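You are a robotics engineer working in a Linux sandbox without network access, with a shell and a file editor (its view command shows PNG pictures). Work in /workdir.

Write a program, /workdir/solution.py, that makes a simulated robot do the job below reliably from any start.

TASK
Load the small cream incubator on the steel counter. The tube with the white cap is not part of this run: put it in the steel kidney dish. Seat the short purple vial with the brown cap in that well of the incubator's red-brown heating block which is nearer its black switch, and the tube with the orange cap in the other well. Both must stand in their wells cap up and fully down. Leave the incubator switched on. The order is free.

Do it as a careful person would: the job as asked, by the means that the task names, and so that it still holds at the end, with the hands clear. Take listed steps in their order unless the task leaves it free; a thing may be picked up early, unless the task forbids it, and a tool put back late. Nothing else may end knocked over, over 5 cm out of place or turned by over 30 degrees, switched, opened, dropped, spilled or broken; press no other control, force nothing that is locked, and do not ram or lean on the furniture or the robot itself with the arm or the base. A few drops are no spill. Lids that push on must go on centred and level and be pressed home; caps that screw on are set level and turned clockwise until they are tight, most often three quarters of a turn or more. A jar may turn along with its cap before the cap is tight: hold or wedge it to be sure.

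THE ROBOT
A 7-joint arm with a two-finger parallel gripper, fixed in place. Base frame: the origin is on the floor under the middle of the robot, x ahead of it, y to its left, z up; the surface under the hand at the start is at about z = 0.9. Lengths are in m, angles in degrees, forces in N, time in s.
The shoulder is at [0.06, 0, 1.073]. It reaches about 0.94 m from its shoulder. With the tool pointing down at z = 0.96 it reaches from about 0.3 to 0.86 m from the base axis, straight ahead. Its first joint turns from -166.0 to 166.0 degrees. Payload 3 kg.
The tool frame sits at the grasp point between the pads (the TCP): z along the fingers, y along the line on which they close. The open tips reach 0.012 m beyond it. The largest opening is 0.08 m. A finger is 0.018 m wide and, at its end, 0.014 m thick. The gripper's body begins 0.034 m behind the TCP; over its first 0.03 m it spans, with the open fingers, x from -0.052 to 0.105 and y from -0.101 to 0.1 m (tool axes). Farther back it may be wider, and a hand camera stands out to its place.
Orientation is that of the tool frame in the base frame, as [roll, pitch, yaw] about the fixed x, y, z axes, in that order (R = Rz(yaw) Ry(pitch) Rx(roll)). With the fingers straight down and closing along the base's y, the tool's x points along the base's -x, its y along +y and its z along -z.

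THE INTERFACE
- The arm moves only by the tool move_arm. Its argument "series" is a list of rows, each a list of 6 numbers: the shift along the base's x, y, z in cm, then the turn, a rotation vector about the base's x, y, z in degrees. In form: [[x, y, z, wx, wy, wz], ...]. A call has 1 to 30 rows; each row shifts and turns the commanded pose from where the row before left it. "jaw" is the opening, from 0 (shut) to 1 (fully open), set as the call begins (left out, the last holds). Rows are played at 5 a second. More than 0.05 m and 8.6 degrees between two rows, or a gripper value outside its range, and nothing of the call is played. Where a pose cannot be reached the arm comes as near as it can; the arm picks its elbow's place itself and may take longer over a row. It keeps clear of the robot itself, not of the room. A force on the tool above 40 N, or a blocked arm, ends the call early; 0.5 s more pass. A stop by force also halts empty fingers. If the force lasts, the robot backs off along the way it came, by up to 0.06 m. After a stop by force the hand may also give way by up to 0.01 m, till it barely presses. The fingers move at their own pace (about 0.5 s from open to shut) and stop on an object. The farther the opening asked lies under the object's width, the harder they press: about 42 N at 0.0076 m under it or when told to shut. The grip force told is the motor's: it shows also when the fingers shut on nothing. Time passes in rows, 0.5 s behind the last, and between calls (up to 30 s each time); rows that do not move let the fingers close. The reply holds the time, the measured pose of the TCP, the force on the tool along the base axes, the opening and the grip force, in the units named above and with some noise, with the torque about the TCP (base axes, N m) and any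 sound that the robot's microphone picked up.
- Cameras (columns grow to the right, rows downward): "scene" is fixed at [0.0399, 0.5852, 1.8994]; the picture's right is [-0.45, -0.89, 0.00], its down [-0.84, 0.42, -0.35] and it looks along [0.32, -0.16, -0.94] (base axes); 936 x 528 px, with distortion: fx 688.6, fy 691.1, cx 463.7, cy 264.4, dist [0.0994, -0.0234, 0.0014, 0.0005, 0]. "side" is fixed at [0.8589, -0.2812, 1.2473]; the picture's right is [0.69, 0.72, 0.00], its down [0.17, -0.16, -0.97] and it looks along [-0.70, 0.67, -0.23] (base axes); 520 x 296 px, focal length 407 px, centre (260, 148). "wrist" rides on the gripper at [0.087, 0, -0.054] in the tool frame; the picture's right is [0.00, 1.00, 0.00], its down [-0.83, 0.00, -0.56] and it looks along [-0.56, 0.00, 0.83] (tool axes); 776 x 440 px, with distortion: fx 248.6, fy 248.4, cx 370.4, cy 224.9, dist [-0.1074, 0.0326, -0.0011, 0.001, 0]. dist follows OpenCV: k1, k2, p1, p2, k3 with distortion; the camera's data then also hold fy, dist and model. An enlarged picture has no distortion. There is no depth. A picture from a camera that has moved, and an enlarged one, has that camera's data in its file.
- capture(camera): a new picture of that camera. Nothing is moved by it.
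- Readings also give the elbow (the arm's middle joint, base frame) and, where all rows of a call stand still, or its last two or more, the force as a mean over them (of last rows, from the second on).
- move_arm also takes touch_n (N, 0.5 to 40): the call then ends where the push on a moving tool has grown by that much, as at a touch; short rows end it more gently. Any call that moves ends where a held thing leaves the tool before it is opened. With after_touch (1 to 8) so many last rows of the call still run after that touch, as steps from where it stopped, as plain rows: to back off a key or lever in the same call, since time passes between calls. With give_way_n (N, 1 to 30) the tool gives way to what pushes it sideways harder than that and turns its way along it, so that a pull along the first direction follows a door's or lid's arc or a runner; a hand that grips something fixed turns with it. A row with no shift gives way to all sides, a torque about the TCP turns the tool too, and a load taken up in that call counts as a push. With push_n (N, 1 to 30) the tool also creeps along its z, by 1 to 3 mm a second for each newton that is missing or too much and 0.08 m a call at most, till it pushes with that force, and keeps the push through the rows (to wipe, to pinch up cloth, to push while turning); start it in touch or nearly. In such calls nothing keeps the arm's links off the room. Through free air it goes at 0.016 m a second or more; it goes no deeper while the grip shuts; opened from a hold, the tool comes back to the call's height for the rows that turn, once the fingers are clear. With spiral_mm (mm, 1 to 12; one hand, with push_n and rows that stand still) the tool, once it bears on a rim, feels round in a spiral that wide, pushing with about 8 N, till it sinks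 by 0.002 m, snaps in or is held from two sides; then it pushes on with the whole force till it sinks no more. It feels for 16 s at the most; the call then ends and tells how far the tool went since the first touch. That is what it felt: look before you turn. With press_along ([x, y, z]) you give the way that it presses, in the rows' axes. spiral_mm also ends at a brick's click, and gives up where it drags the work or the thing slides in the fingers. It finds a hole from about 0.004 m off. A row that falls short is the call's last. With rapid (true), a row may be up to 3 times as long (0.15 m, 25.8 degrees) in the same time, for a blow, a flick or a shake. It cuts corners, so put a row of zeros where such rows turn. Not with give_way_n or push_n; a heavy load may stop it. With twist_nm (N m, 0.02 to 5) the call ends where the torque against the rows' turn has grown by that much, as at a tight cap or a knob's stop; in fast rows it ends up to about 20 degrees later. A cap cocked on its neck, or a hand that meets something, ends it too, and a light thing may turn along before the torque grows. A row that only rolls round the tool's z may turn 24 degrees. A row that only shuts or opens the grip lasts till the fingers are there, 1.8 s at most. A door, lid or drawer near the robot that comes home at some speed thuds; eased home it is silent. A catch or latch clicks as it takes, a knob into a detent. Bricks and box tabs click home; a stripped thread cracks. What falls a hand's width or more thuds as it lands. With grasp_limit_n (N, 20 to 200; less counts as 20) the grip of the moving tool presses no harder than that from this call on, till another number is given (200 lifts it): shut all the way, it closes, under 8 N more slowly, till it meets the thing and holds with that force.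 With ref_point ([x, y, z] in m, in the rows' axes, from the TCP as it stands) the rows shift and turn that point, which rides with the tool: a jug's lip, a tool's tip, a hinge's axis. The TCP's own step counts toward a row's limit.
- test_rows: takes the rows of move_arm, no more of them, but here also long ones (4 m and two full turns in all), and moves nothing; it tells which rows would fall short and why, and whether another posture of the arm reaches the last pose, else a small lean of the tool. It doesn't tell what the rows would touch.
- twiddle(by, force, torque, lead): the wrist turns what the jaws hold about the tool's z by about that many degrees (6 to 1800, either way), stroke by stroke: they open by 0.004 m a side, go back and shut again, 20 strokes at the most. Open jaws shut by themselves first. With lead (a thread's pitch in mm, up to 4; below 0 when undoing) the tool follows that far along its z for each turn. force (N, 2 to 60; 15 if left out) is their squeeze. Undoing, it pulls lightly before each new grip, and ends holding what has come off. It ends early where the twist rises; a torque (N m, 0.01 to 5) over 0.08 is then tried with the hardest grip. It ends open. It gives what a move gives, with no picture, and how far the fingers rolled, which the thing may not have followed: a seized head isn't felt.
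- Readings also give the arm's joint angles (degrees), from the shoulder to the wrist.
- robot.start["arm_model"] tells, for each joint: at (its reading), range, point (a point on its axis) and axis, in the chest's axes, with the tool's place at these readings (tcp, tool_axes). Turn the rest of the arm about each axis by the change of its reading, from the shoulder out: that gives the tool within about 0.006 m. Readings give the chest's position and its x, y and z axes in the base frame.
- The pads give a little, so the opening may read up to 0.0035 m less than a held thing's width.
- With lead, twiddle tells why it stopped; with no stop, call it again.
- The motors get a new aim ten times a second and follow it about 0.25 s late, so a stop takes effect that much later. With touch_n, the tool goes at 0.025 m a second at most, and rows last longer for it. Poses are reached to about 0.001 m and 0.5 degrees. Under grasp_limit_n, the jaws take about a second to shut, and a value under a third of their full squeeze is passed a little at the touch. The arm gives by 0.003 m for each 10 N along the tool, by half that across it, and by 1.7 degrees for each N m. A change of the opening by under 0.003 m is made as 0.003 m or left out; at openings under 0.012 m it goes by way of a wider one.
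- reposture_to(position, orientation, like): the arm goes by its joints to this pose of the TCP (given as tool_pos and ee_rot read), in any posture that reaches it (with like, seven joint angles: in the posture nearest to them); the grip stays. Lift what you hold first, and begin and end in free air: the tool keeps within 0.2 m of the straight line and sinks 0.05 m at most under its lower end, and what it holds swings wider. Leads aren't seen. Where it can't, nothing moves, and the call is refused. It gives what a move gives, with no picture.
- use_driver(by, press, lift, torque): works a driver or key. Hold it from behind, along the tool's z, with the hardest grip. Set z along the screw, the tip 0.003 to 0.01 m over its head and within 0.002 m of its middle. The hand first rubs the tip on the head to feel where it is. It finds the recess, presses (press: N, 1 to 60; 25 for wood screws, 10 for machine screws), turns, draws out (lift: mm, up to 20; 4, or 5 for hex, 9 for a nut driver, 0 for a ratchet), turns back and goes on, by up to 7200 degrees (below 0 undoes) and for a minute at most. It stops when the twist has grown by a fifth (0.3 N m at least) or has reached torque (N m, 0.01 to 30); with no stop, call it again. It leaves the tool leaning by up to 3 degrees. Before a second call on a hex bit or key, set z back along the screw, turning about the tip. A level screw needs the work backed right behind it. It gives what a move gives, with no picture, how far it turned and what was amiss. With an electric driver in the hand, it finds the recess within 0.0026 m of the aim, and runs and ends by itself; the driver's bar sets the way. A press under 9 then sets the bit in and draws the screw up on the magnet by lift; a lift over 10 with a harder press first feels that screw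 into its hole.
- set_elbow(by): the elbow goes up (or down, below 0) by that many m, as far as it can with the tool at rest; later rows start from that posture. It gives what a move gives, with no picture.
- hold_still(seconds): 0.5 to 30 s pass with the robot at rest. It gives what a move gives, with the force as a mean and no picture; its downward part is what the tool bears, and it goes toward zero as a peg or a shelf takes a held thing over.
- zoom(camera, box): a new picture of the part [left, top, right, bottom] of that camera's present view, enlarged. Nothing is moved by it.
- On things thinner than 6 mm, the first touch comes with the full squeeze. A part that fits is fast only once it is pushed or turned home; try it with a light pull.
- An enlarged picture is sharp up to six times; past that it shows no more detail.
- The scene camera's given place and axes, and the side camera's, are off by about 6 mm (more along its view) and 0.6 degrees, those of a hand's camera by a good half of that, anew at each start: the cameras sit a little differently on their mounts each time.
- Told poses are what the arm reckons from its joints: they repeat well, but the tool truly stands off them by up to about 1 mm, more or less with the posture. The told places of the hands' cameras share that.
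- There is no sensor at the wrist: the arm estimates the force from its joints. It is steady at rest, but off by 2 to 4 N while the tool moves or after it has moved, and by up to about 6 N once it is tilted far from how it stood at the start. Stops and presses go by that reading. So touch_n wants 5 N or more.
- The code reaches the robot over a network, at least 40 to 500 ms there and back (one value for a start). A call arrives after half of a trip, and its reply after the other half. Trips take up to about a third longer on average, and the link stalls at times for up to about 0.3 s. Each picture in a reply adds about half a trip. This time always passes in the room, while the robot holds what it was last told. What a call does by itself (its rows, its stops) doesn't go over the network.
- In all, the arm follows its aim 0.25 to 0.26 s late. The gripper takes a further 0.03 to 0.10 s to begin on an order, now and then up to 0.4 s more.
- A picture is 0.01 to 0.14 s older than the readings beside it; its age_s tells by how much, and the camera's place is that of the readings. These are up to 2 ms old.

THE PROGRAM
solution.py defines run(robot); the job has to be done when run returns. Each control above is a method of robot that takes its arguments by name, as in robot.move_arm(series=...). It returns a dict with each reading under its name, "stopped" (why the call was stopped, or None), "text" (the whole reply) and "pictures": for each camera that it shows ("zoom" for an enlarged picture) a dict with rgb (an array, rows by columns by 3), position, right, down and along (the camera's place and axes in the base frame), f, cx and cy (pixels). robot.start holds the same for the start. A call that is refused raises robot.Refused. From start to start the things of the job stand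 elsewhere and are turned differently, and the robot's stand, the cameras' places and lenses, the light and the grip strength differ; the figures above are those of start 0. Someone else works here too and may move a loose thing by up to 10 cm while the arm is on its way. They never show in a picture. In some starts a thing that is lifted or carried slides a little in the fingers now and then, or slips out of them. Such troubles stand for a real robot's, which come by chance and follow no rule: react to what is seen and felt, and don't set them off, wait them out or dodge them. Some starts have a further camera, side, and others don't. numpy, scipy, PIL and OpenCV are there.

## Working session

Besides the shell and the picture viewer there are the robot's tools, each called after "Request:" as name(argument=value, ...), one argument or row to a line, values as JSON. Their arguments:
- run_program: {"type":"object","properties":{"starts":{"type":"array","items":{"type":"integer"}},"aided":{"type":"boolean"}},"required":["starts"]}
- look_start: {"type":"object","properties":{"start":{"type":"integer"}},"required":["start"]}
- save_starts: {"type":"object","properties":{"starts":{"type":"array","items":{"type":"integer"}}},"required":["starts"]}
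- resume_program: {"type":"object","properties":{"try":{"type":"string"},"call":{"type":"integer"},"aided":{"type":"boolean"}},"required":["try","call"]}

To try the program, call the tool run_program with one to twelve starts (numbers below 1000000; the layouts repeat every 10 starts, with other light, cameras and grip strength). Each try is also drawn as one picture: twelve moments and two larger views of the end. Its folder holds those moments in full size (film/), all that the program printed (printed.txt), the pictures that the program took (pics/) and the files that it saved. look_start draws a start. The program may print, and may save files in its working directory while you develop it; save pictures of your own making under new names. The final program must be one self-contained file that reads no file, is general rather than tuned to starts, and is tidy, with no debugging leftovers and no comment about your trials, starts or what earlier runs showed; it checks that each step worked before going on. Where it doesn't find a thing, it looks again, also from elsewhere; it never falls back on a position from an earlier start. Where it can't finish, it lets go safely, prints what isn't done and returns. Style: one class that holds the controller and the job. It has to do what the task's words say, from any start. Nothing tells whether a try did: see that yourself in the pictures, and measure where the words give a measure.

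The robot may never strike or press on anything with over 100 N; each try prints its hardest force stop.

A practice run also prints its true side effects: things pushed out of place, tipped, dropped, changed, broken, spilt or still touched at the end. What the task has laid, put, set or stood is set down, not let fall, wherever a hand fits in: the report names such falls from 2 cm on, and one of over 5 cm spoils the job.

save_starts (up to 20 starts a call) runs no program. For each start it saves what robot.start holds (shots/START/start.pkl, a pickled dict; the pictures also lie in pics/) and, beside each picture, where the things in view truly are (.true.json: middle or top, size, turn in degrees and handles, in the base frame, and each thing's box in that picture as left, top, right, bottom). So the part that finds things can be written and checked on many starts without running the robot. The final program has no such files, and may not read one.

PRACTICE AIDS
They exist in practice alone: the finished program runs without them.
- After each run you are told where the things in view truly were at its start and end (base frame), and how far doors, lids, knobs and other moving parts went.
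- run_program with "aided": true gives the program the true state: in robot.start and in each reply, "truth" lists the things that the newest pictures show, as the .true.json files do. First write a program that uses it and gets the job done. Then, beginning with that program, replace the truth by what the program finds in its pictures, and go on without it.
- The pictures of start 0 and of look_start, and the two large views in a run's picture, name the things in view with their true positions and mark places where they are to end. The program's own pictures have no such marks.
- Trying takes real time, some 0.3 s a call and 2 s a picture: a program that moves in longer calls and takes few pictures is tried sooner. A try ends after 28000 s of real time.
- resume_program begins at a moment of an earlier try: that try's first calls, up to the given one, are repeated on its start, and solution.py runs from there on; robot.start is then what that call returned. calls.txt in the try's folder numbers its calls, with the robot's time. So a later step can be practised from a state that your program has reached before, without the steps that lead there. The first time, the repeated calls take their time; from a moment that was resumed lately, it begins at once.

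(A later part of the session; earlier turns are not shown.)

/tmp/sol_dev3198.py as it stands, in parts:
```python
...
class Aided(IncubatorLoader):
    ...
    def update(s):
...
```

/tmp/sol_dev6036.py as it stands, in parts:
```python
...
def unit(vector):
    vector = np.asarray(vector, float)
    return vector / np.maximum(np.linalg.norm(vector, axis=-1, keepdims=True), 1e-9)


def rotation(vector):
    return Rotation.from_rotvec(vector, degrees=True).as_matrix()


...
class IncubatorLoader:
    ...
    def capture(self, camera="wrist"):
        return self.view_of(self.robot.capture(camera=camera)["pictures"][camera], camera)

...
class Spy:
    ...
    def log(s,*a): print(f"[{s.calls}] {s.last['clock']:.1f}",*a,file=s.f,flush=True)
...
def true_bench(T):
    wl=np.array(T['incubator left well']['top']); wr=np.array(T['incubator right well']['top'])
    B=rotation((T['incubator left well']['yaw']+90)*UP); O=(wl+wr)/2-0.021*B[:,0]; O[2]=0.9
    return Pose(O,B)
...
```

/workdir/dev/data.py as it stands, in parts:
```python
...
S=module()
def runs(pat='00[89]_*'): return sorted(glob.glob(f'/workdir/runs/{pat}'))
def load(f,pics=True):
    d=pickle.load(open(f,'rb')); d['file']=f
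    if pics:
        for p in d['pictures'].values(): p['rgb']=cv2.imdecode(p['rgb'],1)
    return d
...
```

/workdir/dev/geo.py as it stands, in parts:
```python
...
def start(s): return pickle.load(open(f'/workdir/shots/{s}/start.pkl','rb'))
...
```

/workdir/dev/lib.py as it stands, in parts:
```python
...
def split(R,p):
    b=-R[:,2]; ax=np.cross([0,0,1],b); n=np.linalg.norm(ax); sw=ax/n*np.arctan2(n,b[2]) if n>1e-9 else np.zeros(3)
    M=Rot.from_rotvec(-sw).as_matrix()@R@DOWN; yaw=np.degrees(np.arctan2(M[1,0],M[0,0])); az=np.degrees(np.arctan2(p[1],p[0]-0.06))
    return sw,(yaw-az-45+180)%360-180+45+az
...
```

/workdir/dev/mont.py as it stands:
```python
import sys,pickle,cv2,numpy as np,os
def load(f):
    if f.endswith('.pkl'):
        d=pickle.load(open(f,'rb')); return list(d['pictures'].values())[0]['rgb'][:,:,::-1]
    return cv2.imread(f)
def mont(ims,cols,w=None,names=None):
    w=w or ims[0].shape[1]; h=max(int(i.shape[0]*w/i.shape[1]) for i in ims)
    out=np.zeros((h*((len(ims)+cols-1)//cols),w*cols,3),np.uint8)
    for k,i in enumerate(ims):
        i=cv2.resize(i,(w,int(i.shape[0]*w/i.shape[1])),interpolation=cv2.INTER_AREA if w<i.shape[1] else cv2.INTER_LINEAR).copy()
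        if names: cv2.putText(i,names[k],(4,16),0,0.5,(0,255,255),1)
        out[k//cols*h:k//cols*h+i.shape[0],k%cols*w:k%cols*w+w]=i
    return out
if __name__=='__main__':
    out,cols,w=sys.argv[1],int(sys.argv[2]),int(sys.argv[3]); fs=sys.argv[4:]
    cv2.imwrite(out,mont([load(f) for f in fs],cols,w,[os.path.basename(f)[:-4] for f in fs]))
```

```bash
cd /workdir && awk -F'[][]' '$2>=140 && $2<=236' runs/020_start77/log.txt | grep -v "   pic" | cut -c1-210
```

```text
[140] 167.8 move_arm 10 {} [-15.2  11.2 183.2] [90  0  0] gap 0.0 q [-112, -29, 132, 87, 22, 74, -74]  
[141] 167.8      search 1.93 [-0.001  0.     0.   ]
[141] 167.8      calib 0.92 [-1.000e-04  0.000e+00 -0.000e+00 -1.119e-01]
[141] 167.8 < track_incubator True
[141] 167.8 > find spore test vial
[143] 170.8 move_arm 7 {} [-70.6 -96.2 164.4] [ 90   5 -14] gap 0.0 q [-94, 4, 117, 126, -6, 41, -63]  
[144] 170.8      match white 0.26 foot [-102, -155, 8] az -27 tilt 90 err [115.7  45.7  -4.1] t90 0.2s
[144] 170.8      match brown 0.92 foot [-72, -197, 7] az 121 tilt 90 err [-0.7 -0.2 -0.6] t90 0.2s
[144] 170.8      match orange 0.17 foot [16, -90, 0] az -9 tilt 0 err [264.8 -31.1  31.4] t90 0.2s
[144] 170.8 < find True
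[144] 170.8 > pick spore test vial
[146] 174.5 move_arm 7 {} [ -86.  -175.6   67.7] [121   0   0] gap 0.0 q [-105, -10, 120, 128, 13, 47, -115]  
[148] 175.8 move_arm 2 {'jaw': 0.45} [ -85.9 -175.4   67.8] [121   0   0] gap 0.036 q [-105, -10, 120, 128, 13, 47, -114]  
[148] 175.8 > spot spore test vial
[149] 175.8      match brown 0.99 foot [-73, -198, 7] az 121 tilt 90 err [-1.5 -0.9 -0.5] t90 0.2s
[149] 175.8 < spot True
[150] 177.1 move_arm 1 {} [ -86.9 -175.    67.8] [121   0   0] gap 0.036 q [-105, -10, 120, 128, 12, 47, -115]  
[151] 179.9 move_arm 3 {'touch_n': 8} [ -86.4 -175.3   12.3] [121   0   0] gap 0.036 q [-110, -19, 125, 130, 23, 42, -122]  
[152] 181.1 move_arm 2 {'jaw': 0.0} [ -86.5 -175.3   12.3] [121   0   0] gap 0.0141 q [-110, -19, 125, 130, 23, 42, -122]  
[153] 182.1 move_arm 2 {} [ -86.6 -175.6   32.3] [121   0   0] gap 0.0141 q [-107, -16, 122, 129, 20, 44, -119]  
[153] 182.1 < pick True
[153] 182.1 > see_grip spore test vial
[154] 182.1      match brown 0.51 foot [-74, -199, 27] az 121 tilt 90 err [-1.4 -1.2 -0.4] t90 0.3s
[154] 182.1 < see_grip None
[156] 185.6 move_arm 11 {} [-77.1 -51.9  72.1] [180   0 -10] gap 0.0141 q [-106, -14, 133, 124, 10, 38, -158]  
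[157] 186.7 move_arm 2 {'jaw': 0.4} [-81.4 -53.2  72. ] [180   0 -10] gap 0.0321 q [-105, -14, 132, 125, 9, 37, -158]  
[158] 189.3 hold_still 0 {'seconds': 2} [-81.4 -53.   72.1] [180   0 -10] gap 0.0321 q [-105, -14, 132, 125, 9, 37, -158]  
[160] 189.3 DROP brown from [-77, -52, 72] -> foot [-110, -47, 8] az 162 tilt 90
[161] 191.1 move_arm 3 {'jaw': 0} [-81.4 -53.   72.1] [180   0 -10] gap 0.0 q [-105, -14, 132, 125, 9, 37, -158]  
[161] 191.1 > track_incubator
[163] 193.7 move_arm 9 {} [-35.8  -9.7 182.9] [180   0   0] gap 0.0 q [-112, -22, 135, 95, 16, 70, -161]  
[164] 193.7      search 1.80 [-0.001  0.     0.   ]
[164] 193.7      calib 0.79 [ 1.000e-04 -5.000e-04  0.000e+00 -4.794e-01]
[164] 193.7 < track_incubator True
[164] 193.7 > find spore test vial
[166] 196.7 move_arm 7 {} [-76.3 -33.5 174. ] [135   3  -7] gap 0.0 q [-98, -7, 125, 115, 7, 54, -111]  
[167] 198.8 move_arm 7 {} [-115.5  -58.6  164.4] [ 90   7 -14] gap 0.0 q [-98, 10, 128, 131, -13, 40, -53]  
[168] 198.8      match white 0.36 foot [21, 31, 20] az 122 tilt 4 err [201.9 252.2  47.5] t90 0.2s
[168] 198.8      match brown 0.91 foot [-160, -31, 7] az -18 tilt 90 err [-0.9 -0.  -0.6] t90 0.2s
[168] 198.8      match orange 0.26 foot [11, 68, 56] az -91 tilt 90 err [259.1  87.4  47.4] t90 0.2s
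[168] 198.8 < find True
[168] 198.8 > pick spore test vial
[170] 203.5 move_arm 11 {} [-135.1  -39.7   67.4] [162   0   0] gap 0.0 q [-96, -11, 126, 127, 12, 47, -139]  
[172] 204.8 move_arm 2 {'jaw': 0.45} [-135.2  -39.6   67.9] [162   0   0] gap 0.036 q [-96, -11, 126, 127, 12, 47, -139]  
[172] 204.8 > spot spore test vial
[173] 204.8      match brown 0.80 foot [-160, -33, 7] az -18 tilt 90 err [-0.9 -1.6 -0.7] t90 0.2s
[173] 204.8 < spot True
[174] 206.0 move_arm 1 {} [-135.8  -41.2   67.8] [161   0   0] gap 0.036 q [-96, -10, 126, 127, 12, 47, -139]  
[175] 208.9 move_arm 3 {'touch_n': 8} [-135.4  -41.    12.3] [162   0   0] gap 0.036 q [-101, -18, 132, 128, 20, 41, -145]  
[176] 210.1 move_arm 2 {'jaw': 0.0} [-135.4  -41.    12.3] [162   0   0] gap 0.0141 q [-101, -18, 132, 128, 20, 41, -145]  
[177] 211.1 move_arm 2 {} [-136.   -40.6   31.9] [162   0   0] gap 0.0141 q [-99, -15, 130, 128, 17, 43, -143]  
[177] 211.1 < pick True
[177] 211.1 > see_grip spore test vial
[178] 211.1      match brown 0.49 foot [-161, -33, 27] az -18 tilt 91 err [-0.7 -1.  -1.5] t90 0.4s
[178] 211.1 < see_grip None
[178] 211.1 > see_grip spore test vial
[179] 211.1      match brown 0.51 foot [-159, -34, 27] az -18 tilt 89 err [ 1.  -1.8 -0. ] t90 0.4s
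[179] 211.1 < see_grip None
[181] 214.4 move_arm 7 {} [-46.4  13.   84.9] [121   0  -5] gap 0.0141 q [-101, -30, 127, 106, 26, 54, -106]  
[182] 216.2 move_arm 6 {} [18.2 47.6 86.3] [92  0 -9] gap 0.0141 q [-107, -44, 126, 88, 36, 58, -79] stopped in row 6: the arm was blocked; the commanded pose is 
[182] 216.2 > deliver spore test vial
[182] 216.2 > see_grip spore test vial
[183] 216.2      match brown 0.53 foot [17, 73, 81] az -88 tilt 91 err [-1.7 -1.2 -1.5] t90 0.4s
[183] 216.2 < see_grip None
[183] 216.2 > put_in_well
[183] 216.2 < put_in_well False
[183] 216.2 > set_aside
[185] 218.1 move_arm 7 {} [14.9 46.8 86.1] [90  0 -8] gap 0.0141 q [-107, -44, 126, 89, 36, 59, -78] stopped in row 2: the arm was blocked; the commanded pose is 
[186] 219.1 move_arm 2 {} [ 15.   46.4 105.4] [90  0 -8] gap 0.0141 q [-106, -43, 125, 88, 35, 61, -77]  
[186] 219.1 > deliver spore test vial
[186] 219.1 > see_grip spore test vial
[187] 219.1      match brown 0.59 foot [14, 72, 100] az -90 tilt 91 err [-2.1 -1.2 -1.7] t90 0.4s
[187] 219.1 < see_grip None
[187] 219.1 > put_in_well
[187] 219.1 < put_in_well False
[187] 219.1 > set_aside
[189] 222.1 move_arm 7 {} [-111.6   21.5   77.3] [41  0 -3] gap 0.0141 q [-79, -36, 107, 115, 39, 57, -32]  
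[190] 223.5 set_elbow 0 {'by': 0.3} [-110.9   21.    78.1] [41  0 -3] gap 0.0141 q [-97, -20, 130, 117, 17, 49, -18]  
[191] 225.4 move_arm 6 {} [-220.2   -1.    52.8] [0 0 1] gap 0.0141 q [-74, -3, 114, 136, 4, 43, 36]  
[192] 225.4 > see_grip spore test vial
[193] 225.4      match brown 0.59 foot [-194, 0, 47] az 180 tilt 91 err [-1.1  1.5 -2.1] t90 0.4s
[193] 225.4 < see_grip None
[194] 227.0 move_arm 1 {} [-220.2   -1.2   52.6] [-1  0  1] gap 0.0141 q [-74, -3, 114, 136, 5, 44, 36]  
[195] 231.2 move_arm 19 {'touch_n': 6} [-219.5   -0.7   12.6] [0 0 1] gap 0.0141 q [-81, -12, 121, 137, 17, 39, 28] stopped in row 18: the force on the tool changed by as much  
[196] 232.4 move_arm 2 {'jaw': 0.375} [-219.5   -0.7   12.6] [0 0 1] gap 0.0301 q [-81, -12, 121, 137, 17, 39, 28]  
[197] 233.7 move_arm 3 {} [-220.    -1.1   67.8] [0 0 1] gap 0.0301 q [-73, 1, 113, 136, 0, 46, 40]  
[197] 233.7 < set_aside None
[197] 233.7 < deliver None
[197] 233.7 > deliver spore test vial
[197] 233.7 > track_incubator
[199] 235.9 move_arm 7 {} [-98.2  -5.1 128.5] [0 0 1] gap 0.0301 q [-91, -20, 118, 112, 20, 61, 18]  
[200] 237.7 move_arm 6 {} [  5.5 -10.6 182.2] [0 0 0] gap 0.0301 q [-111, -34, 125, 84, 28, 76, 11]  
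[201] 237.7      search 1.90 [-0.001  0.     0.   ]
[201] 237.7      calib 0.89 [ 0.0004 -0.     -0.      0.1039]
[201] 237.7 < track_incubator True
[201] 237.7 > find spore test vial
[203] 240.8 move_arm 7 {} [-123.   -18.3  174.5] [ 0  5 -6] gap 0.0301 q [-74, 5, 108, 122, -5, 51, 36]  
[204] 242.8 move_arm 6 {} [-236.2  -25.8  166.5] [  0  10 -12] gap 0.0301 q [-92, 30, 133, 144, -32, 45, 62]  
[205] 242.8      match white 0.58 foot [-277, -59, 8] az -0 tilt 90 err [-54.5 160.   -4.2] t90 0.3s
[205] 242.8      match brown 0.93 foot [-193, -2, 7] az 179 tilt 90 err [-0.5 -1.2 -0.6] t90 0.2s
[205] 242.8      match orange 0.97 foot [-210, -59, 8] az 180 tilt 90 err [-0.8 -0.2 -0.3] t90 0.2s
[205] 242.8 < find True
[205] 242.8 > pick spore test vial
[207] 246.5 move_arm 9 {} [-237.   -17.4  134. ] [ 60   6 -23] gap 0.0301 q [-88, 28, 129, 148, -53, 40, 20]  
[208] 248.9 move_arm 9 {} [-237.8   -9.4  102.2] [119   3 -34] gap 0.0301 q [-84, 22, 127, 149, -74, 38, -20]  
[209] 251.3 move_arm 9 {} [-239.3   -1.2   69.7] [179  -1 -45] gap 0.0301 q [-82, 12, 128, 149, -90, 40, -60]  
[211] 252.6 move_arm 2 {'jaw': 0.45} [-239.3   -1.3   69.8] [179  -1 -45] gap 0.0361 q [-82, 12, 128, 149, -90, 40, -59]  
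[211] 252.6 > spot spore test vial
[212] 252.6      match brown 0.91 foot [-192, -2, 7] az 180 tilt 90 err [ 0.7 -1.3 -0.6] t90 0.2s
[212] 252.6 < spot True
[213] 253.9 move_arm 1 {} [-237.8   -0.9   69.9] [180  -1 -45] gap 0.0361 q [-82, 12, 128, 149, -89, 39, -60]  
[214] 256.7 move_arm 3 {'touch_n': 8} [-238.1   -1.5   15.3] [179  -1 -45] gap 0.0361 q [-79, -2, 124, 147, -95, 29, -47]  
[215] 257.9 move_arm 2 {'jaw': 0.0} [-238.1   -1.6   15.3] [179  -1 -45] gap 0.0143 q [-79, -2, 124, 147, -95, 29, -47]  
[216] 258.9 move_arm 2 {} [-237.7   -2.1   35.2] [179  -1 -45] gap 0.0143 q [-78, 4, 123, 148, -93, 33, -52]  
[216] 258.9 < pick True
[216] 258.9 > see_grip spore test vial
[217] 258.9      match brown 0.75 foot [-191, -3, 25] az 178 tilt 87 err [ 0.9 -0.6 -1.5] t90 0.3s
[217] 258.9 < see_grip None
[217] 258.9 > put_in_well
[219] 262.1 move_arm 9 {} [-200.3  -13.1   46.9] [121  -1 -31] gap 0.0143 q [-77, 2, 114, 145, -63, 23, -28]  
[220] 264.5 move_arm 9 {} [-162.2  -26.5   58.7] [ 64   0 -16] gap 0.0143 q [-82, -3, 117, 140, -16, 27, -16]  
[221] 266.9 move_arm 9 {} [-124.5  -37.6   71. ] [ 7  0 -2] gap 0.0143 q [-89, -15, 119, 125, 17, 47, 12]  
[222] 269.3 move_arm 9 {} [ 13.4  29.9 110.1] [  0  -1 -42] gap 0.0143 q [-93, -37, 121, 115, 18, 11, 28]  
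[223] 271.1 set_elbow 0 {'by': 0.3} [ 13.5  29.7 109.7] [  0  -1 -42] gap 0.0143 q [-116, -24, 143, 113, -37, 14, 67]  
[224] 271.1 > see_grip spore test vial
[225] 271.1      match brown 0.78 foot [22, 30, 62] az -176 tilt 2 err [ 0.5  0.9 -2.2] t3 0.4s
[225] 271.1 < see_grip None
[226] 272.6 move_arm 1 {} [ 13.5  29.8 109.7] [  0  -1 -42] gap 0.0143 q [-116, -24, 143, 113, -37, 14, 67]  
[227] 277.1 move_arm 21 {'touch_n': 6} [13.  29.8 66.4] [  0   0 -42] gap 0.0143 q [-116, -30, 142, 113, -38, 9, 71] stopped in row 19: the force on the tool changed by as much  
[228] 278.3 move_arm 2 {'jaw': 0.4} [13.  29.8 66.3] [  0   0 -42] gap 0.0323 q [-116, -30, 142, 113, -38, 9, 71]  
[229] 279.5 move_arm 3 {} [ 13.   29.2 121.1] [  0   0 -42] gap 0.0323 q [-116, -23, 143, 113, -35, 14, 65]  
[229] 279.5 < put_in_well True
[229] 279.5 < deliver None
[229] 279.5 > deliver spore test vial
[229] 279.5 > track_incubator
[231] 281.7 move_arm 6 {} [  5.3  -9.1 182.6] [0 0 0] gap 0.0323 q [-124, -28, 144, 84, 16, 74, 18]  
[232] 281.7      search 1.92 [-0.001  0.     0.   ]
[232] 281.7      calib 1.00 [ 0.0001 -0.0003 -0.      0.0201]
[232] 281.7 < track_incubator True
[232] 281.7 > find spore test vial
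[234] 283.8 move_arm 2 {} [1.000e-01 1.020e+01 1.873e+02] [  0   7 -13] gap 0.0323 q [-114, -20, 138, 100, 18, 51, 18]  
[235] 283.8      match white 0.25 foot [8, 53, 69] az 179 tilt 90 err [150.7 272.2  55.8] t90 0.2s
[235] 283.8      match brown 0.66 foot [17, 29, 20] az -0 tilt 1 err [-2.4 -0.3 -0.5] t0 0.0s
[235] 283.8      match orange 0.18 foot [-1, -29, 57] az 78 tilt 90 err [256.   69.   47.7] t90 0.3s
[235] 283.8 < find True
[235] 283.8 < deliver True
[235] 283.8 DROP result True
[235] 283.8 > track_incubator
```

```bash
cd /workdir && sed -n 178,190p runs/020_start77/calls.txt | cut -c1-250; cat > solution.py <<'EOF'
from PIL import Image
def run(robot):
    print({k:v for k,v in robot.start.items() if k not in('pictures','truth','arm_model')})
    for cam in ('scene','side','wrist'):
        try: robot.capture(camera=cam)
        except robot.Refused as e: print(e)
EOF
```

```text
178 211.2 s zoom
179 211.8 s zoom
180 212.4 s test_rows
181 214.4 s move_arm
182 216.2 s move_arm
183 216.3 s zoom
184 217.2 s test_rows
185 218.1 s move_arm
186 219.1 s move_arm
187 219.2 s zoom
188 220.1 s test_rows
189 222.1 s move_arm
190 223.5 s set_elbow
```

Request:
resume_program(
  try="020_start77",
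  call=182,
  aided=true,
)

```text
start 77: the program ran to its end; ended at 217 s after 3 calls; force stops 0; side effects: spore a is still touched; counterweight tube was let fall 3 cm into its place; picture: runs/021_start77/film.png
truly, at the start (base frame, m): counterweight tube middle [0.676, 0.325, 0.956], turned -180.0 degrees; kidney dish middle [0.454, 0.093, 0.921], turned 105.0 degrees; spore test vial middle [0.451, 0.36, 0.926], turned 132.0 degrees; incubator left well top [0.681, 0.35, 0.92], turned -90.0 degrees; cell fluid tube middle [0.41, 0.26, 0.908], turned -90.0 degrees; incubator right well top [0.681, 0.29, 0.92], turned -90.0 degrees; incubator switch middle [0.626, 0.37, 0.953], turned to -12.0 degrees (shut -12.0, open 12.0); autoclave program dial middle [0.439, 0.535, 1.155], turned to 0.0 degrees (shut 0.0, open 140.0); sealing time slider middle [0.788, 0.17, 1.008], slid to 0.012 (shut 0.0, open 0.024); autoclave start key middle [0.446, 0.523, 1.065], slid to -0.0 (shut 0.0, open 0.003); spore incubator middle [0.66, 0.32, 0.924], turned -90.0 degrees; sealer arm middle [0.8, -0.019, 1.048], turned to -24.0 degrees (shut -24.0, open 0.0); autoclave stop key middle [0.446, 0.523, 1.03], slid to -0.0 (shut 0.0, open 0.003)
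truly, at the end (base frame, m): counterweight tube middle [0.477, 0.1, 0.912], turned -165.0 degrees; kidney dish middle [0.454, 0.093, 0.921], turned 105.0 degrees; spore test vial middle [0.678, 0.368, 0.982], turned -178.0 degrees; incubator left well top [0.681, 0.35, 0.92], turned -90.0 degrees; cell fluid tube middle [0.41, 0.26, 0.908], turned -90.0 degrees; incubator right well top [0.681, 0.29, 0.92], turned -90.0 degrees; incubator switch middle [0.626, 0.37, 0.953], turned to -12.0 degrees (shut -12.0, open 12.0); spore incubator middle [0.66, 0.32, 0.924], turned -90.0 degrees; spore incubator cord middle [0.89, 0.336, 0.928]; sealing time slider middle [0.788, 0.17, 1.008], slid to 0.012 (shut 0.0, open 0.024); autoclave switch middle [0.445, 0.523, 0.971], turned to 12.0 degrees (shut -12.0, open 12.0); autoclave stop key middle [0.446, 0.523, 1.03], slid to -0.0 (shut 0.0, open 0.003); autoclave start key middle [0.446, 0.523, 1.065], slid to -0.0 (shut 0.0, open 0.003); autoclave cord middle [0.959, 0.442, 0.946]; spore incubator plug middle [0.988, 0.32, 1.07], turned -90.0 degrees; autoclave plug middle [0.988, 0.42, 1.07], turned -90.0 degrees
truly, parts that move: incubator switch turns from -12 (shut) to 12 (open) degrees: -12 at the start, -12 to -12 on the way, -12 at the end; autoclave program dial turns from 0 (shut) to 140 (open) degrees: 0 at the start, 0 to 0 on the way, 0 at the end; sealing time slider slides from 0 (shut) to 24 (open) mm: 12 at the start, 12 to 12 on the way, 12 at the end; autoclave start key slides from 0 (shut) to 3 (open) mm: -0 at the start, -0 to -0 on the way, -0 at the end; sealer arm turns from -24 (shut) to 0 (open) degrees: -24 at the start, -24 to -24 on the way, -24 at the end; autoclave stop key slides from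 0 (shut) to 3 (open) mm: -0 at the start, -0 to -0 on the way, -0 at the end; autoclave switch turns from -12 (shut) to 12 (open) degrees: 12 at the start, 12 to 12 on the way, 12 at the end; autoclave lock lever turns from 0 (shut) to 90 (open) degrees: 0 at the start, 0 to 0 on the way, 0 at the end
{'stopped': 'stopped in row 6: the arm was blocked; the commanded pose is now the measured one', 'text': "clock: 216.2\ntool_pos: [0.6767, 0.3675, 0.9859]\nee_rot: [-171.3, -0.1, -88.1]\ncontact_force: [0.4, 1.9, -0.4]\nft_torque: [-0.29, 0.04, -0.08]\nfinger_gap: 0.0141\nfinger_force: 22.8\njoint angles: [-107.4, -43.9, 126.4, 88.3, 35.5, 58.4, -79.4]\nelbow: [0.2, 0.2232, 1.267]\njoints allow a turn about the tool's z of: [210.0, -140.0]\nthe forearm leant on something, up to 57 N\nchest position: [-0.0003, -0.0005, 1.0729]\nchest axes: [[1.0, 0.0, 0.0004], [0.0, 1.0, 0.0006], [-0.0004, -0.0006, 1.0]]\nstops so far: 1\nstopped in row 6: the arm was blocked; the commanded pose is now the measured one", 'clock': 216.2, 'tool_pos': [0.6767, 0.3675, 0.9859], 'ee_rot': [-171.3, -0.1, -88.1], 'contact_force': [0.4, 1.9, -0.4], 'ft_torque': [-0.29, 0.04, -0.08], 'finger_gap': 0.0141, 'finger_force': 22.8, 'joint angles': [-107.4, -43.9, 126.4, 88.3, 35.5, 58.4, -79.4], 'elbow': [0.2, 0.2232, 1.267], "joints allow a turn about the tool's z of": [210.0, -140.0], 'the forearm leant on something, up to 57 N': '', 'chest position': [-0.0003, -0.0005, 1.0729], 'chest axes': [[1.0, 0.0, 0.0004], [0.0, 1.0, 0.0006], [-0.0004, -0.0006, 1.0]], 'stops so far': 1, 'stopped in row 6': 'the arm was blocked; the commanded pose is now the measured one'}
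```

```bash
cd /workdir && ls runs/021_start77/pics runs/021_start77/film | head -40; grep -l "leant" runs/*/printed.txt runs/*/log.txt 2>/dev/null | head
```

```text
runs/021_start77/film:
00_0s.png
01_19s.png
02_37s.png
03_53s.png
04_72s.png
05_89s.png
06_101s.png
07_120s.png
08_143s.png
09_172s.png
10_205s.png
11_217s.png

runs/021_start77/pics:
214_scene.json
214_scene.png
215_side.json
215_side.png
216_wrist.json
216_wrist.png
runs/021_start77/printed.txt
```

View /workdir/runs/021_start77/film.png

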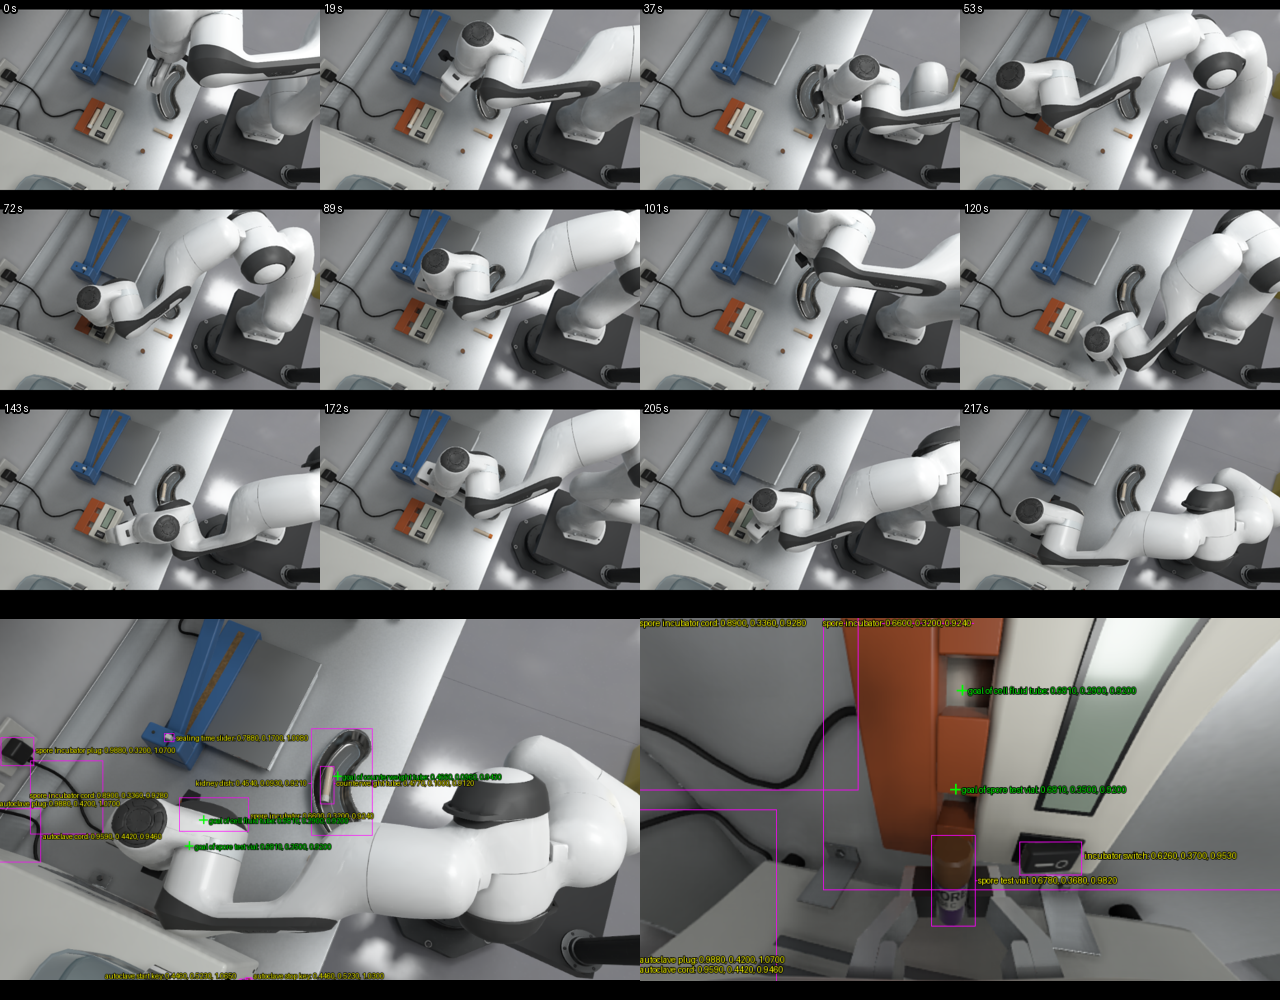

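```bash
cd /workdir/dev && cat data.py | head -70; python - <<'EOF'
import pickle
d=pickle.load(open('/workdir/runs/020_start77/p000.pkl','rb'))
print(d['arm_model']); print(d['chest position'])
EOF
```

```text
import sys,glob,pickle,types,os,importlib.util
import numpy as np,cv2
sys.path.insert(0,'/workdir/dev')
from mont import mont
np.set_printoptions(suppress=True,linewidth=170,precision=2)
def module(parts=('head','geo_fn','arm','eye','find','job')):
    src=''.join(open(f'/workdir/src/{p}.py').read() for p in parts)+open('/workdir/dev/aid.py').read()
    open(f'/tmp/sol_dev{os.getpid()}.py','w').write(src)
    spec=importlib.util.spec_from_file_location('sol_dev',f'/tmp/sol_dev{os.getpid()}.py'); m=importlib.util.module_from_spec(spec); spec.loader.exec_module(m); return m
S=module()
def runs(pat='00[89]_*'): return sorted(glob.glob(f'/workdir/runs/{pat}'))
def load(f,pics=True):
    d=pickle.load(open(f,'rb')); d['file']=f
    if pics:
        for p in d['pictures'].values(): p['rgb']=cv2.imdecode(p['rgb'],1)
    return d
_idx={}
def records(run,tag=''):
    if run not in _idx: _idx[run]=[(f,load(f,False)['tag']) for f in sorted(glob.glob(run+'/p[0-9]*.pkl'))]
    return [load(f) for f,t in _idx[run] if (t==tag or (tag.endswith('*') and t.startswith(tag[:-1])))]
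def loader(run,bench=True):
    st=load(run+'/p000.pkl'); robot=types.SimpleNamespace(start=st,Refused=Exception)
    L=S.IncubatorLoader(robot)
    if bench:
        T={}
        for f in sorted(glob.glob(run+'/p[0-9]*.pkl'))[:6]: T.update(load(f,False)['truth'])
        L.bench=S.true_bench(T)
    return L
def view(L,d,cam=None):
    L.reading=d; k=cam or list(d['pictures'])[0]
    return L.view_of(d['pictures'][k],'wrist' if k=='zoom' else k)
def draw(v,segs=None,pts=None,col=(0,255,0),im=None):
    im=bgr(v.colour) if im is None else im
    if segs is not None:
        for a,b in np.clip(np.nan_to_num(segs),-5000,5000): cv2.line(im,tuple(np.int32(a*16)),tuple(np.int32(b*16)),col,1,cv2.LINE_AA,4)
    if pts is not None:
        for a in np.clip(np.nan_to_num(pts),-5000,5000): cv2.circle(im,tuple(np.int32(a*16)),20,col,-1,cv2.LINE_AA,4)
    return im

def bgr(c):
    c=np.nan_to_num(c); g=c[...,0]-(c[...,1]-c[...,2])/3
    return np.ascontiguousarray(np.uint8(np.clip(np.exp(np.stack([g-c[...,2],g,g+c[...,1]],-1))-6,0,255)))
_cal={}
def calibrated(r,sub=(0,1,2,3)):
    L=loader(r); L.view_of(L.robot.start['pictures']['wrist'],'wrist'); vs=[view(L,d) for d in records(r,'incz')]
    p,q=S.fit(S.display_outline,[0]*10,[.01,.01,.004,2]+[.0035]*3+[.35]*3,[vs[i] for i in sub],[.012,.008,.006,.004,.003,.002,.001,.001],darker=True,with_mount=True)
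    L.mount_error=p[4:]; L.p=p; L.q=q; return L
import json
def shot(n):
    st=pickle.load(open(f'/workdir/shots/{n}/start.pkl','rb')); T={}
    for f in glob.glob(f'/workdir/shots/{n}/pics/*.true.json'): T.update({t['name']:t for t in json.load(open(f))['things']})
    return S.IncubatorLoader(types.SimpleNamespace(start=st,Refused=Exception)),T

def restored(run,d):
    L=loader(run,False); st=d['state']; L.bench=S.Pose(*st['bench']); L.mount_error=st['mount']; L.tints=dict(st['tints']); L.dish=st['dish']
    R={r.name:r for r in S.RODS}; L.lies={R[k]:S.Lie(*v) for k,v in st['lies'].items()}; L.held=R.get(st['held']); L.grip=st['grip'] and S.Lie(*st['grip']); L.reading=d
    return L
def parts(rod,lie,view,margin=0.001,unseen=.1):
    view=S.softened(view,0.0004,lie.foot)
    outline = S.rod_outline(rod, lie, view.origin); middles = outline.mean(-2)
    outward = margin * S.unit(np.cross(middles - view.origin, outline[..., 1, :] - outline[..., 0, :]))
    inside, outside = (S.sample(view.colour, S.project(view, middles + sign * outward)) for sign in (-1, 1))
    sunk,behind=S.covered(rod,lie,outline,view.origin)
    for i in range(40): print(i,inside[i],outside[i],'B' if behind[i] else '', 'body %.2f cap %.2f white %.2f'%(S.likeness(inside[i],rod.body),S.likeness(inside[i],rod.cap),S.likeness(inside[i],'white')))
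    return outline
{'at': [15.19, -24.31, 3.87, 116.93, 1.58, 87.49, 18.64], 'range': [[-164.0, 164.0], [-99.0, 99.0], [-164.0, 164.0], [6.0, 174.0], [-164.0, 164.0], [-33.0, 179.0], [-209.0, 119.0]], 'point': [[0.06, 0.0, 0.0], [0.06, 0.0, 0.0], [-0.0655, -0.0341, 0.288], [0.0054, -0.009, 0.3219], [0.3717, 0.117, 0.3864], [0.3717, 0.117, 0.3864], [0.4549, 0.145, 0.2791]], 'axis': [[0.0, 0.0, 1.0], [-0.262, 0.9651, 0.0], [-0.3973, -0.1078, 0.9113], [-0.3208, 0.9467, -0.0278], [0.9465, 0.3193, -0.0466], [-0.3197, 0.9475, -0.0003], [-0.0025, -0.0011, -1.0]], 'slides': [False, False, False, False, False, False, False], 'tcp': [0.4546, 0.1449, 0.1791], 'tool_axes': [[-1.0, -0.0001, 0.0025], [-0.0001, 1.0, -0.0011], [-0.0025, -0.0011, -1.0]]}
[0.0001, -0.0, 1.0729]
```

View /workdir/runs/021_start77/pics/215_side.png

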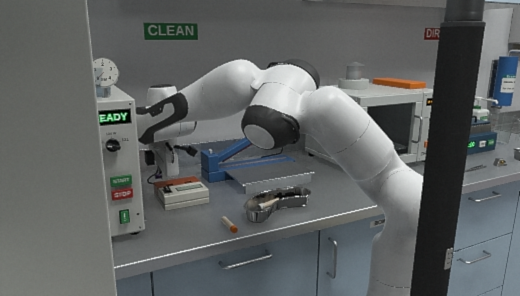

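View /workdir/runs/021_start77/pics/214_scene.png

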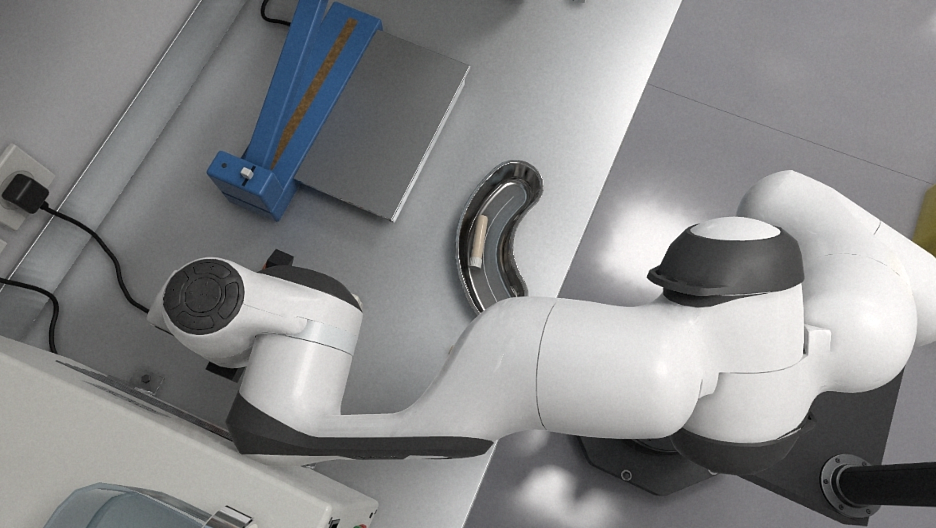

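```bash
cd /workdir/dev && cat > fa.py <<'EOF'
from data import *
import re
def fk(model,chest,q):
    R=np.eye(3); t=np.zeros(3); out=[]
    for p,a,q0,qi in zip(model['point'],model['axis'],model['at'],q):
        p=R@p+t; a=R@np.array(a); out.append((p+chest,a))
        D=S.rotation(a*(qi-q0)); R=D@R; t=D@(t-p)+p
    return out,R@model['tcp']+t+chest
def bulge(J):
    W,n=J[5]; f=J[4][1]; u=np.cross(n,f)
    ring=np.array([np.cos(a)*f+np.sin(a)*u for a in np.radians(np.arange(0,360,15))])
    return np.vstack([W+0.128*n+0.035*ring,W+0.10*n+0.048*ring,[W+0.11*n-0.2*f]])
def scan(run):
    st=load(run+'/p000.pkl',False); T={}
    for f in sorted(glob.glob(run+'/p[0-9]*.pkl'))[:6]: T.update(load(f,False)['truth'])
    B=S.true_bench(T); tag=''; res=[]
    for l in open(run+'/log.txt'):
        if ' > ' in l: tag=l.split(' > ')[1].strip()
        m=re.search(r" q (\[[^\]]*\])",l)
        if not m: continue
        q=eval(m.group(1)); J,tcp=fk(st['arm_model'],np.array(st['chest position']),q)
        P=(bulge(J)-B.position)@B.axes
        d=np.maximum(np.c_[-0.212-P[:,0],0.154-P[:,1],P[:,2]-0.33],-1); dist=np.where((d>0).any(1),np.linalg.norm(np.maximum(d,0),axis=1),d.max(1))
        E=(J[3][0]-B.position)@B.axes; sh=(J[0][0]-B.position)@B.axes; W=(J[5][0]-B.position)@B.axes
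        side=(E-sh)@S.unit(np.cross(S.UP,W-sh))
        res.append((dist.min(),P[dist.argmin()],side,tag,l.split(' gap')[0]))
    return res
if __name__=='__main__':
    for run in runs(sys.argv[1]):
        if not os.path.exists(run+'/log.txt'): continue
        try: res=scan(run)
        except KeyError: continue
        seen=set()
        for r in sorted(res,key=lambda r:r[0]):
            if r[3] in seen: continue
            seen.add(r[3]); print(run[-11:],f'{r[0]*1000:5.0f}',np.round(r[1]*1000).astype(int),f'elbow {r[2]*1000:4.0f}',r[3],r[4][:100])
            if len(seen)==int(sys.argv[2]): break
EOF
python fa.py '020_*' 3; python fa.py '016_*' 2
```

```text
020_start70    37 [-75 117 292] elbow  -18 see_grip cell fluid tube [167] 256.6 move_arm 2 {'jaw': 0.4} [ 76.8  39.9 110.8] [-60   0 -10]
020_start70    65 [-117   91  344] elbow  -43 measure_bench [11] 16.6 move_arm 6 {} [ -5.6  29.7 154.9] [100   0   0]
020_start70    65 [-192   89  304] elbow  -66 spot spore test vial [112] 169.4 move_arm 3 {'touch_n': 8} [-60.7  31.3  94. ] [-30   0   0]
020_start72    28 [-26 126 226] elbow   10 work_free spore test vial [141] 185.4 move_arm 9 {} [89.3 36.9 23.4] [0 0 0]
020_start72    77 [-138   80  349] elbow  -50 measure_bench [11] 13.8 move_arm 6 {} [ -4.8  29.8 154.3] [100   0   0]
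020_start72    80 [-53  74 259] elbow   29 see_grip spore test vial [122] 161.0 move_arm 9 {} [ 92.  -24.4  73.9] [-60   0 -10]
020_start75     3 [-161  151  295] elbow   36 see_grip cell fluid tube [339] 531.4 move_arm 9 {} [ -6.4  69.5 107.4] [100   0 -10]
020_start75    50 [-123  106  345] elbow   -2 measure_bench [11] 16.6 move_arm 6 {} [ -6.3  30.9 153.6] [100   0   0]
020_start75    56 [-95 102 351] elbow   90 track_incubator [289] 445.7 move_arm 8 {} [  6.  -10.4 182.6] [0 0 0]
020_start77   -11 [-99 165 294] elbow  103 set_aside [186] 219.1 move_arm 2 {} [ 15.   46.4 105.4] [90  0 -8]
020_start77   -10 [-94 164 281] elbow  104 see_grip spore test vial [182] 216.2 move_arm 6 {} [18.2 47.6 86.3] [92  0 -9]
020_start77    36 [-202  118  191] elbow  128 put_in_well [222] 269.3 move_arm 9 {} [ 13.4  29.9 110.1] [  0  -1 -42]
016_start34    61 [-152   93  310] elbow  -60 display_lit [71] 97.8 move_arm 2 {} [-17.4  49.7  99.2] [90  0  0]
016_start34    75 [-141   80  342] elbow  -51 measure_bench [11] 14.3 move_arm 6 {} [ -5.5  30.8 153.9] [100   0   0]
016_start35    55 [-150   99  304] elbow  -62 display_lit [72] 108.5 move_arm 2 {} [-18.8  50.1  99.6] [90  0  0]
016_start35    64 [-136   92  345] elbow  -40 measure_bench [11] 15.0 move_arm 6 {} [ -5.6  30.2 154.6] [100   0   0]
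016_start36    -2 [-111  156  281] elbow   69 display_lit [73] 108.7 move_arm 11 {'touch_n': 12} [-16.7  50.1  70.5] [90  0  0]
016_start36    18 [-60 136 269] elbow   74 see_grip spore test vial [94] 136.5 move_arm 20 {'touch_n': 6} [21.2 28.3 65.8] [110   1  -1]
016_start37    60 [-151   94  292] elbow  -86 display_lit [69] 95.7 move_arm 1 {} [-17.9  49.9  83.2] [90  0  0]
016_start37    65 [-136   93  351] elbow  -45 measure_bench [11] 14.5 move_arm 6 {} [ -6.   31.1 154.8] [100   0   0]
016_start38    46 [-148  108  298] elbow  -60 display_lit [73] 109.7 move_arm 5 {} [-18.8  49.7  86.4] [90  0  0]
016_start38    57 [-130  100  349] elbow  -41 measure_bench [11] 15.2 move_arm 6 {} [ -4.7  29.9 154.7] [100   0   0]
016_start39    51 [-148  103  291] elbow  -53 display_lit [67] 95.5 move_arm 1 {} [-17.8  49.7  82.5] [90  0  0]
016_start39    53 [-89 101 323] elbow    1 see_grip spore test vial [91] 127.7 move_arm 3 {} [ 19.4  28.4 111.2] [110   0   1]
016_start40    -9 [-111  163  304] elbow   72 display_lit [80] 132.6 move_arm 2 {} [-17.7  49.5  98.9] [90  0  0]
016_start40    10 [-61 144 277] elbow   68 see_grip spore test vial [101] 163.8 move_arm 2 {'jaw': 0.4} [22.  27.5 66. ] [110   1   1]
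016_start41    11 [-59 143 278] elbow   86 see_grip spore test vial [107] 147.9 move_arm 19 {'touch_n': 6} [22.9 29.7 65.8] [150   0   0]
016_start41    15 [-58 139 312] elbow   82 put_in_well [104] 142.1 move_arm 10 {} [ 20.5  29.1 107.7] [150   0   1]
016_start42    54 [-107  100  331] elbow  -18 see_grip spore test vial [116] 152.9 move_arm 3 {} [ 21.5  28.7 120.1] [110   0   0]
016_start42    56 [-132  100  344] elbow   -3 measure_bench [11] 13.4 move_arm 6 {} [ -6.   30.1 154.3] [100   0   0]
016_start43    43 [-153  111  291] elbow  -88 display_lit [84] 123.6 move_arm 8 {} [-18.1  50.   87.3] [90  0  0]
016_start43    45 [-122  111  343] elbow  -23 measure_bench [10] 12.5 move_arm 6 {} [ -5.   30.8 154.4] [100   0   0]
016_start44    56 [-151   98  292] elbow  -53 display_lit [69] 107.7 move_arm 1 {} [-18.   49.9  83.7] [90  0  0]
016_start44    60 [-125   97  351] elbow   -0 measure_bench [11] 17.0 move_arm 6 {} [ -6.1  30.9 154.9] [100   0   0]
016_start45    47 [-131  111  348] elbow    4 measure_bench [11] 14.5 move_arm 6 {} [ -5.6  30.3 153.6] [100   0   0]
016_start45    58 [-100   96  320] elbow  -43 put_in_well [93] 123.9 move_arm 7 {} [ 21.8  29.  109. ] [110   1   0]
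```

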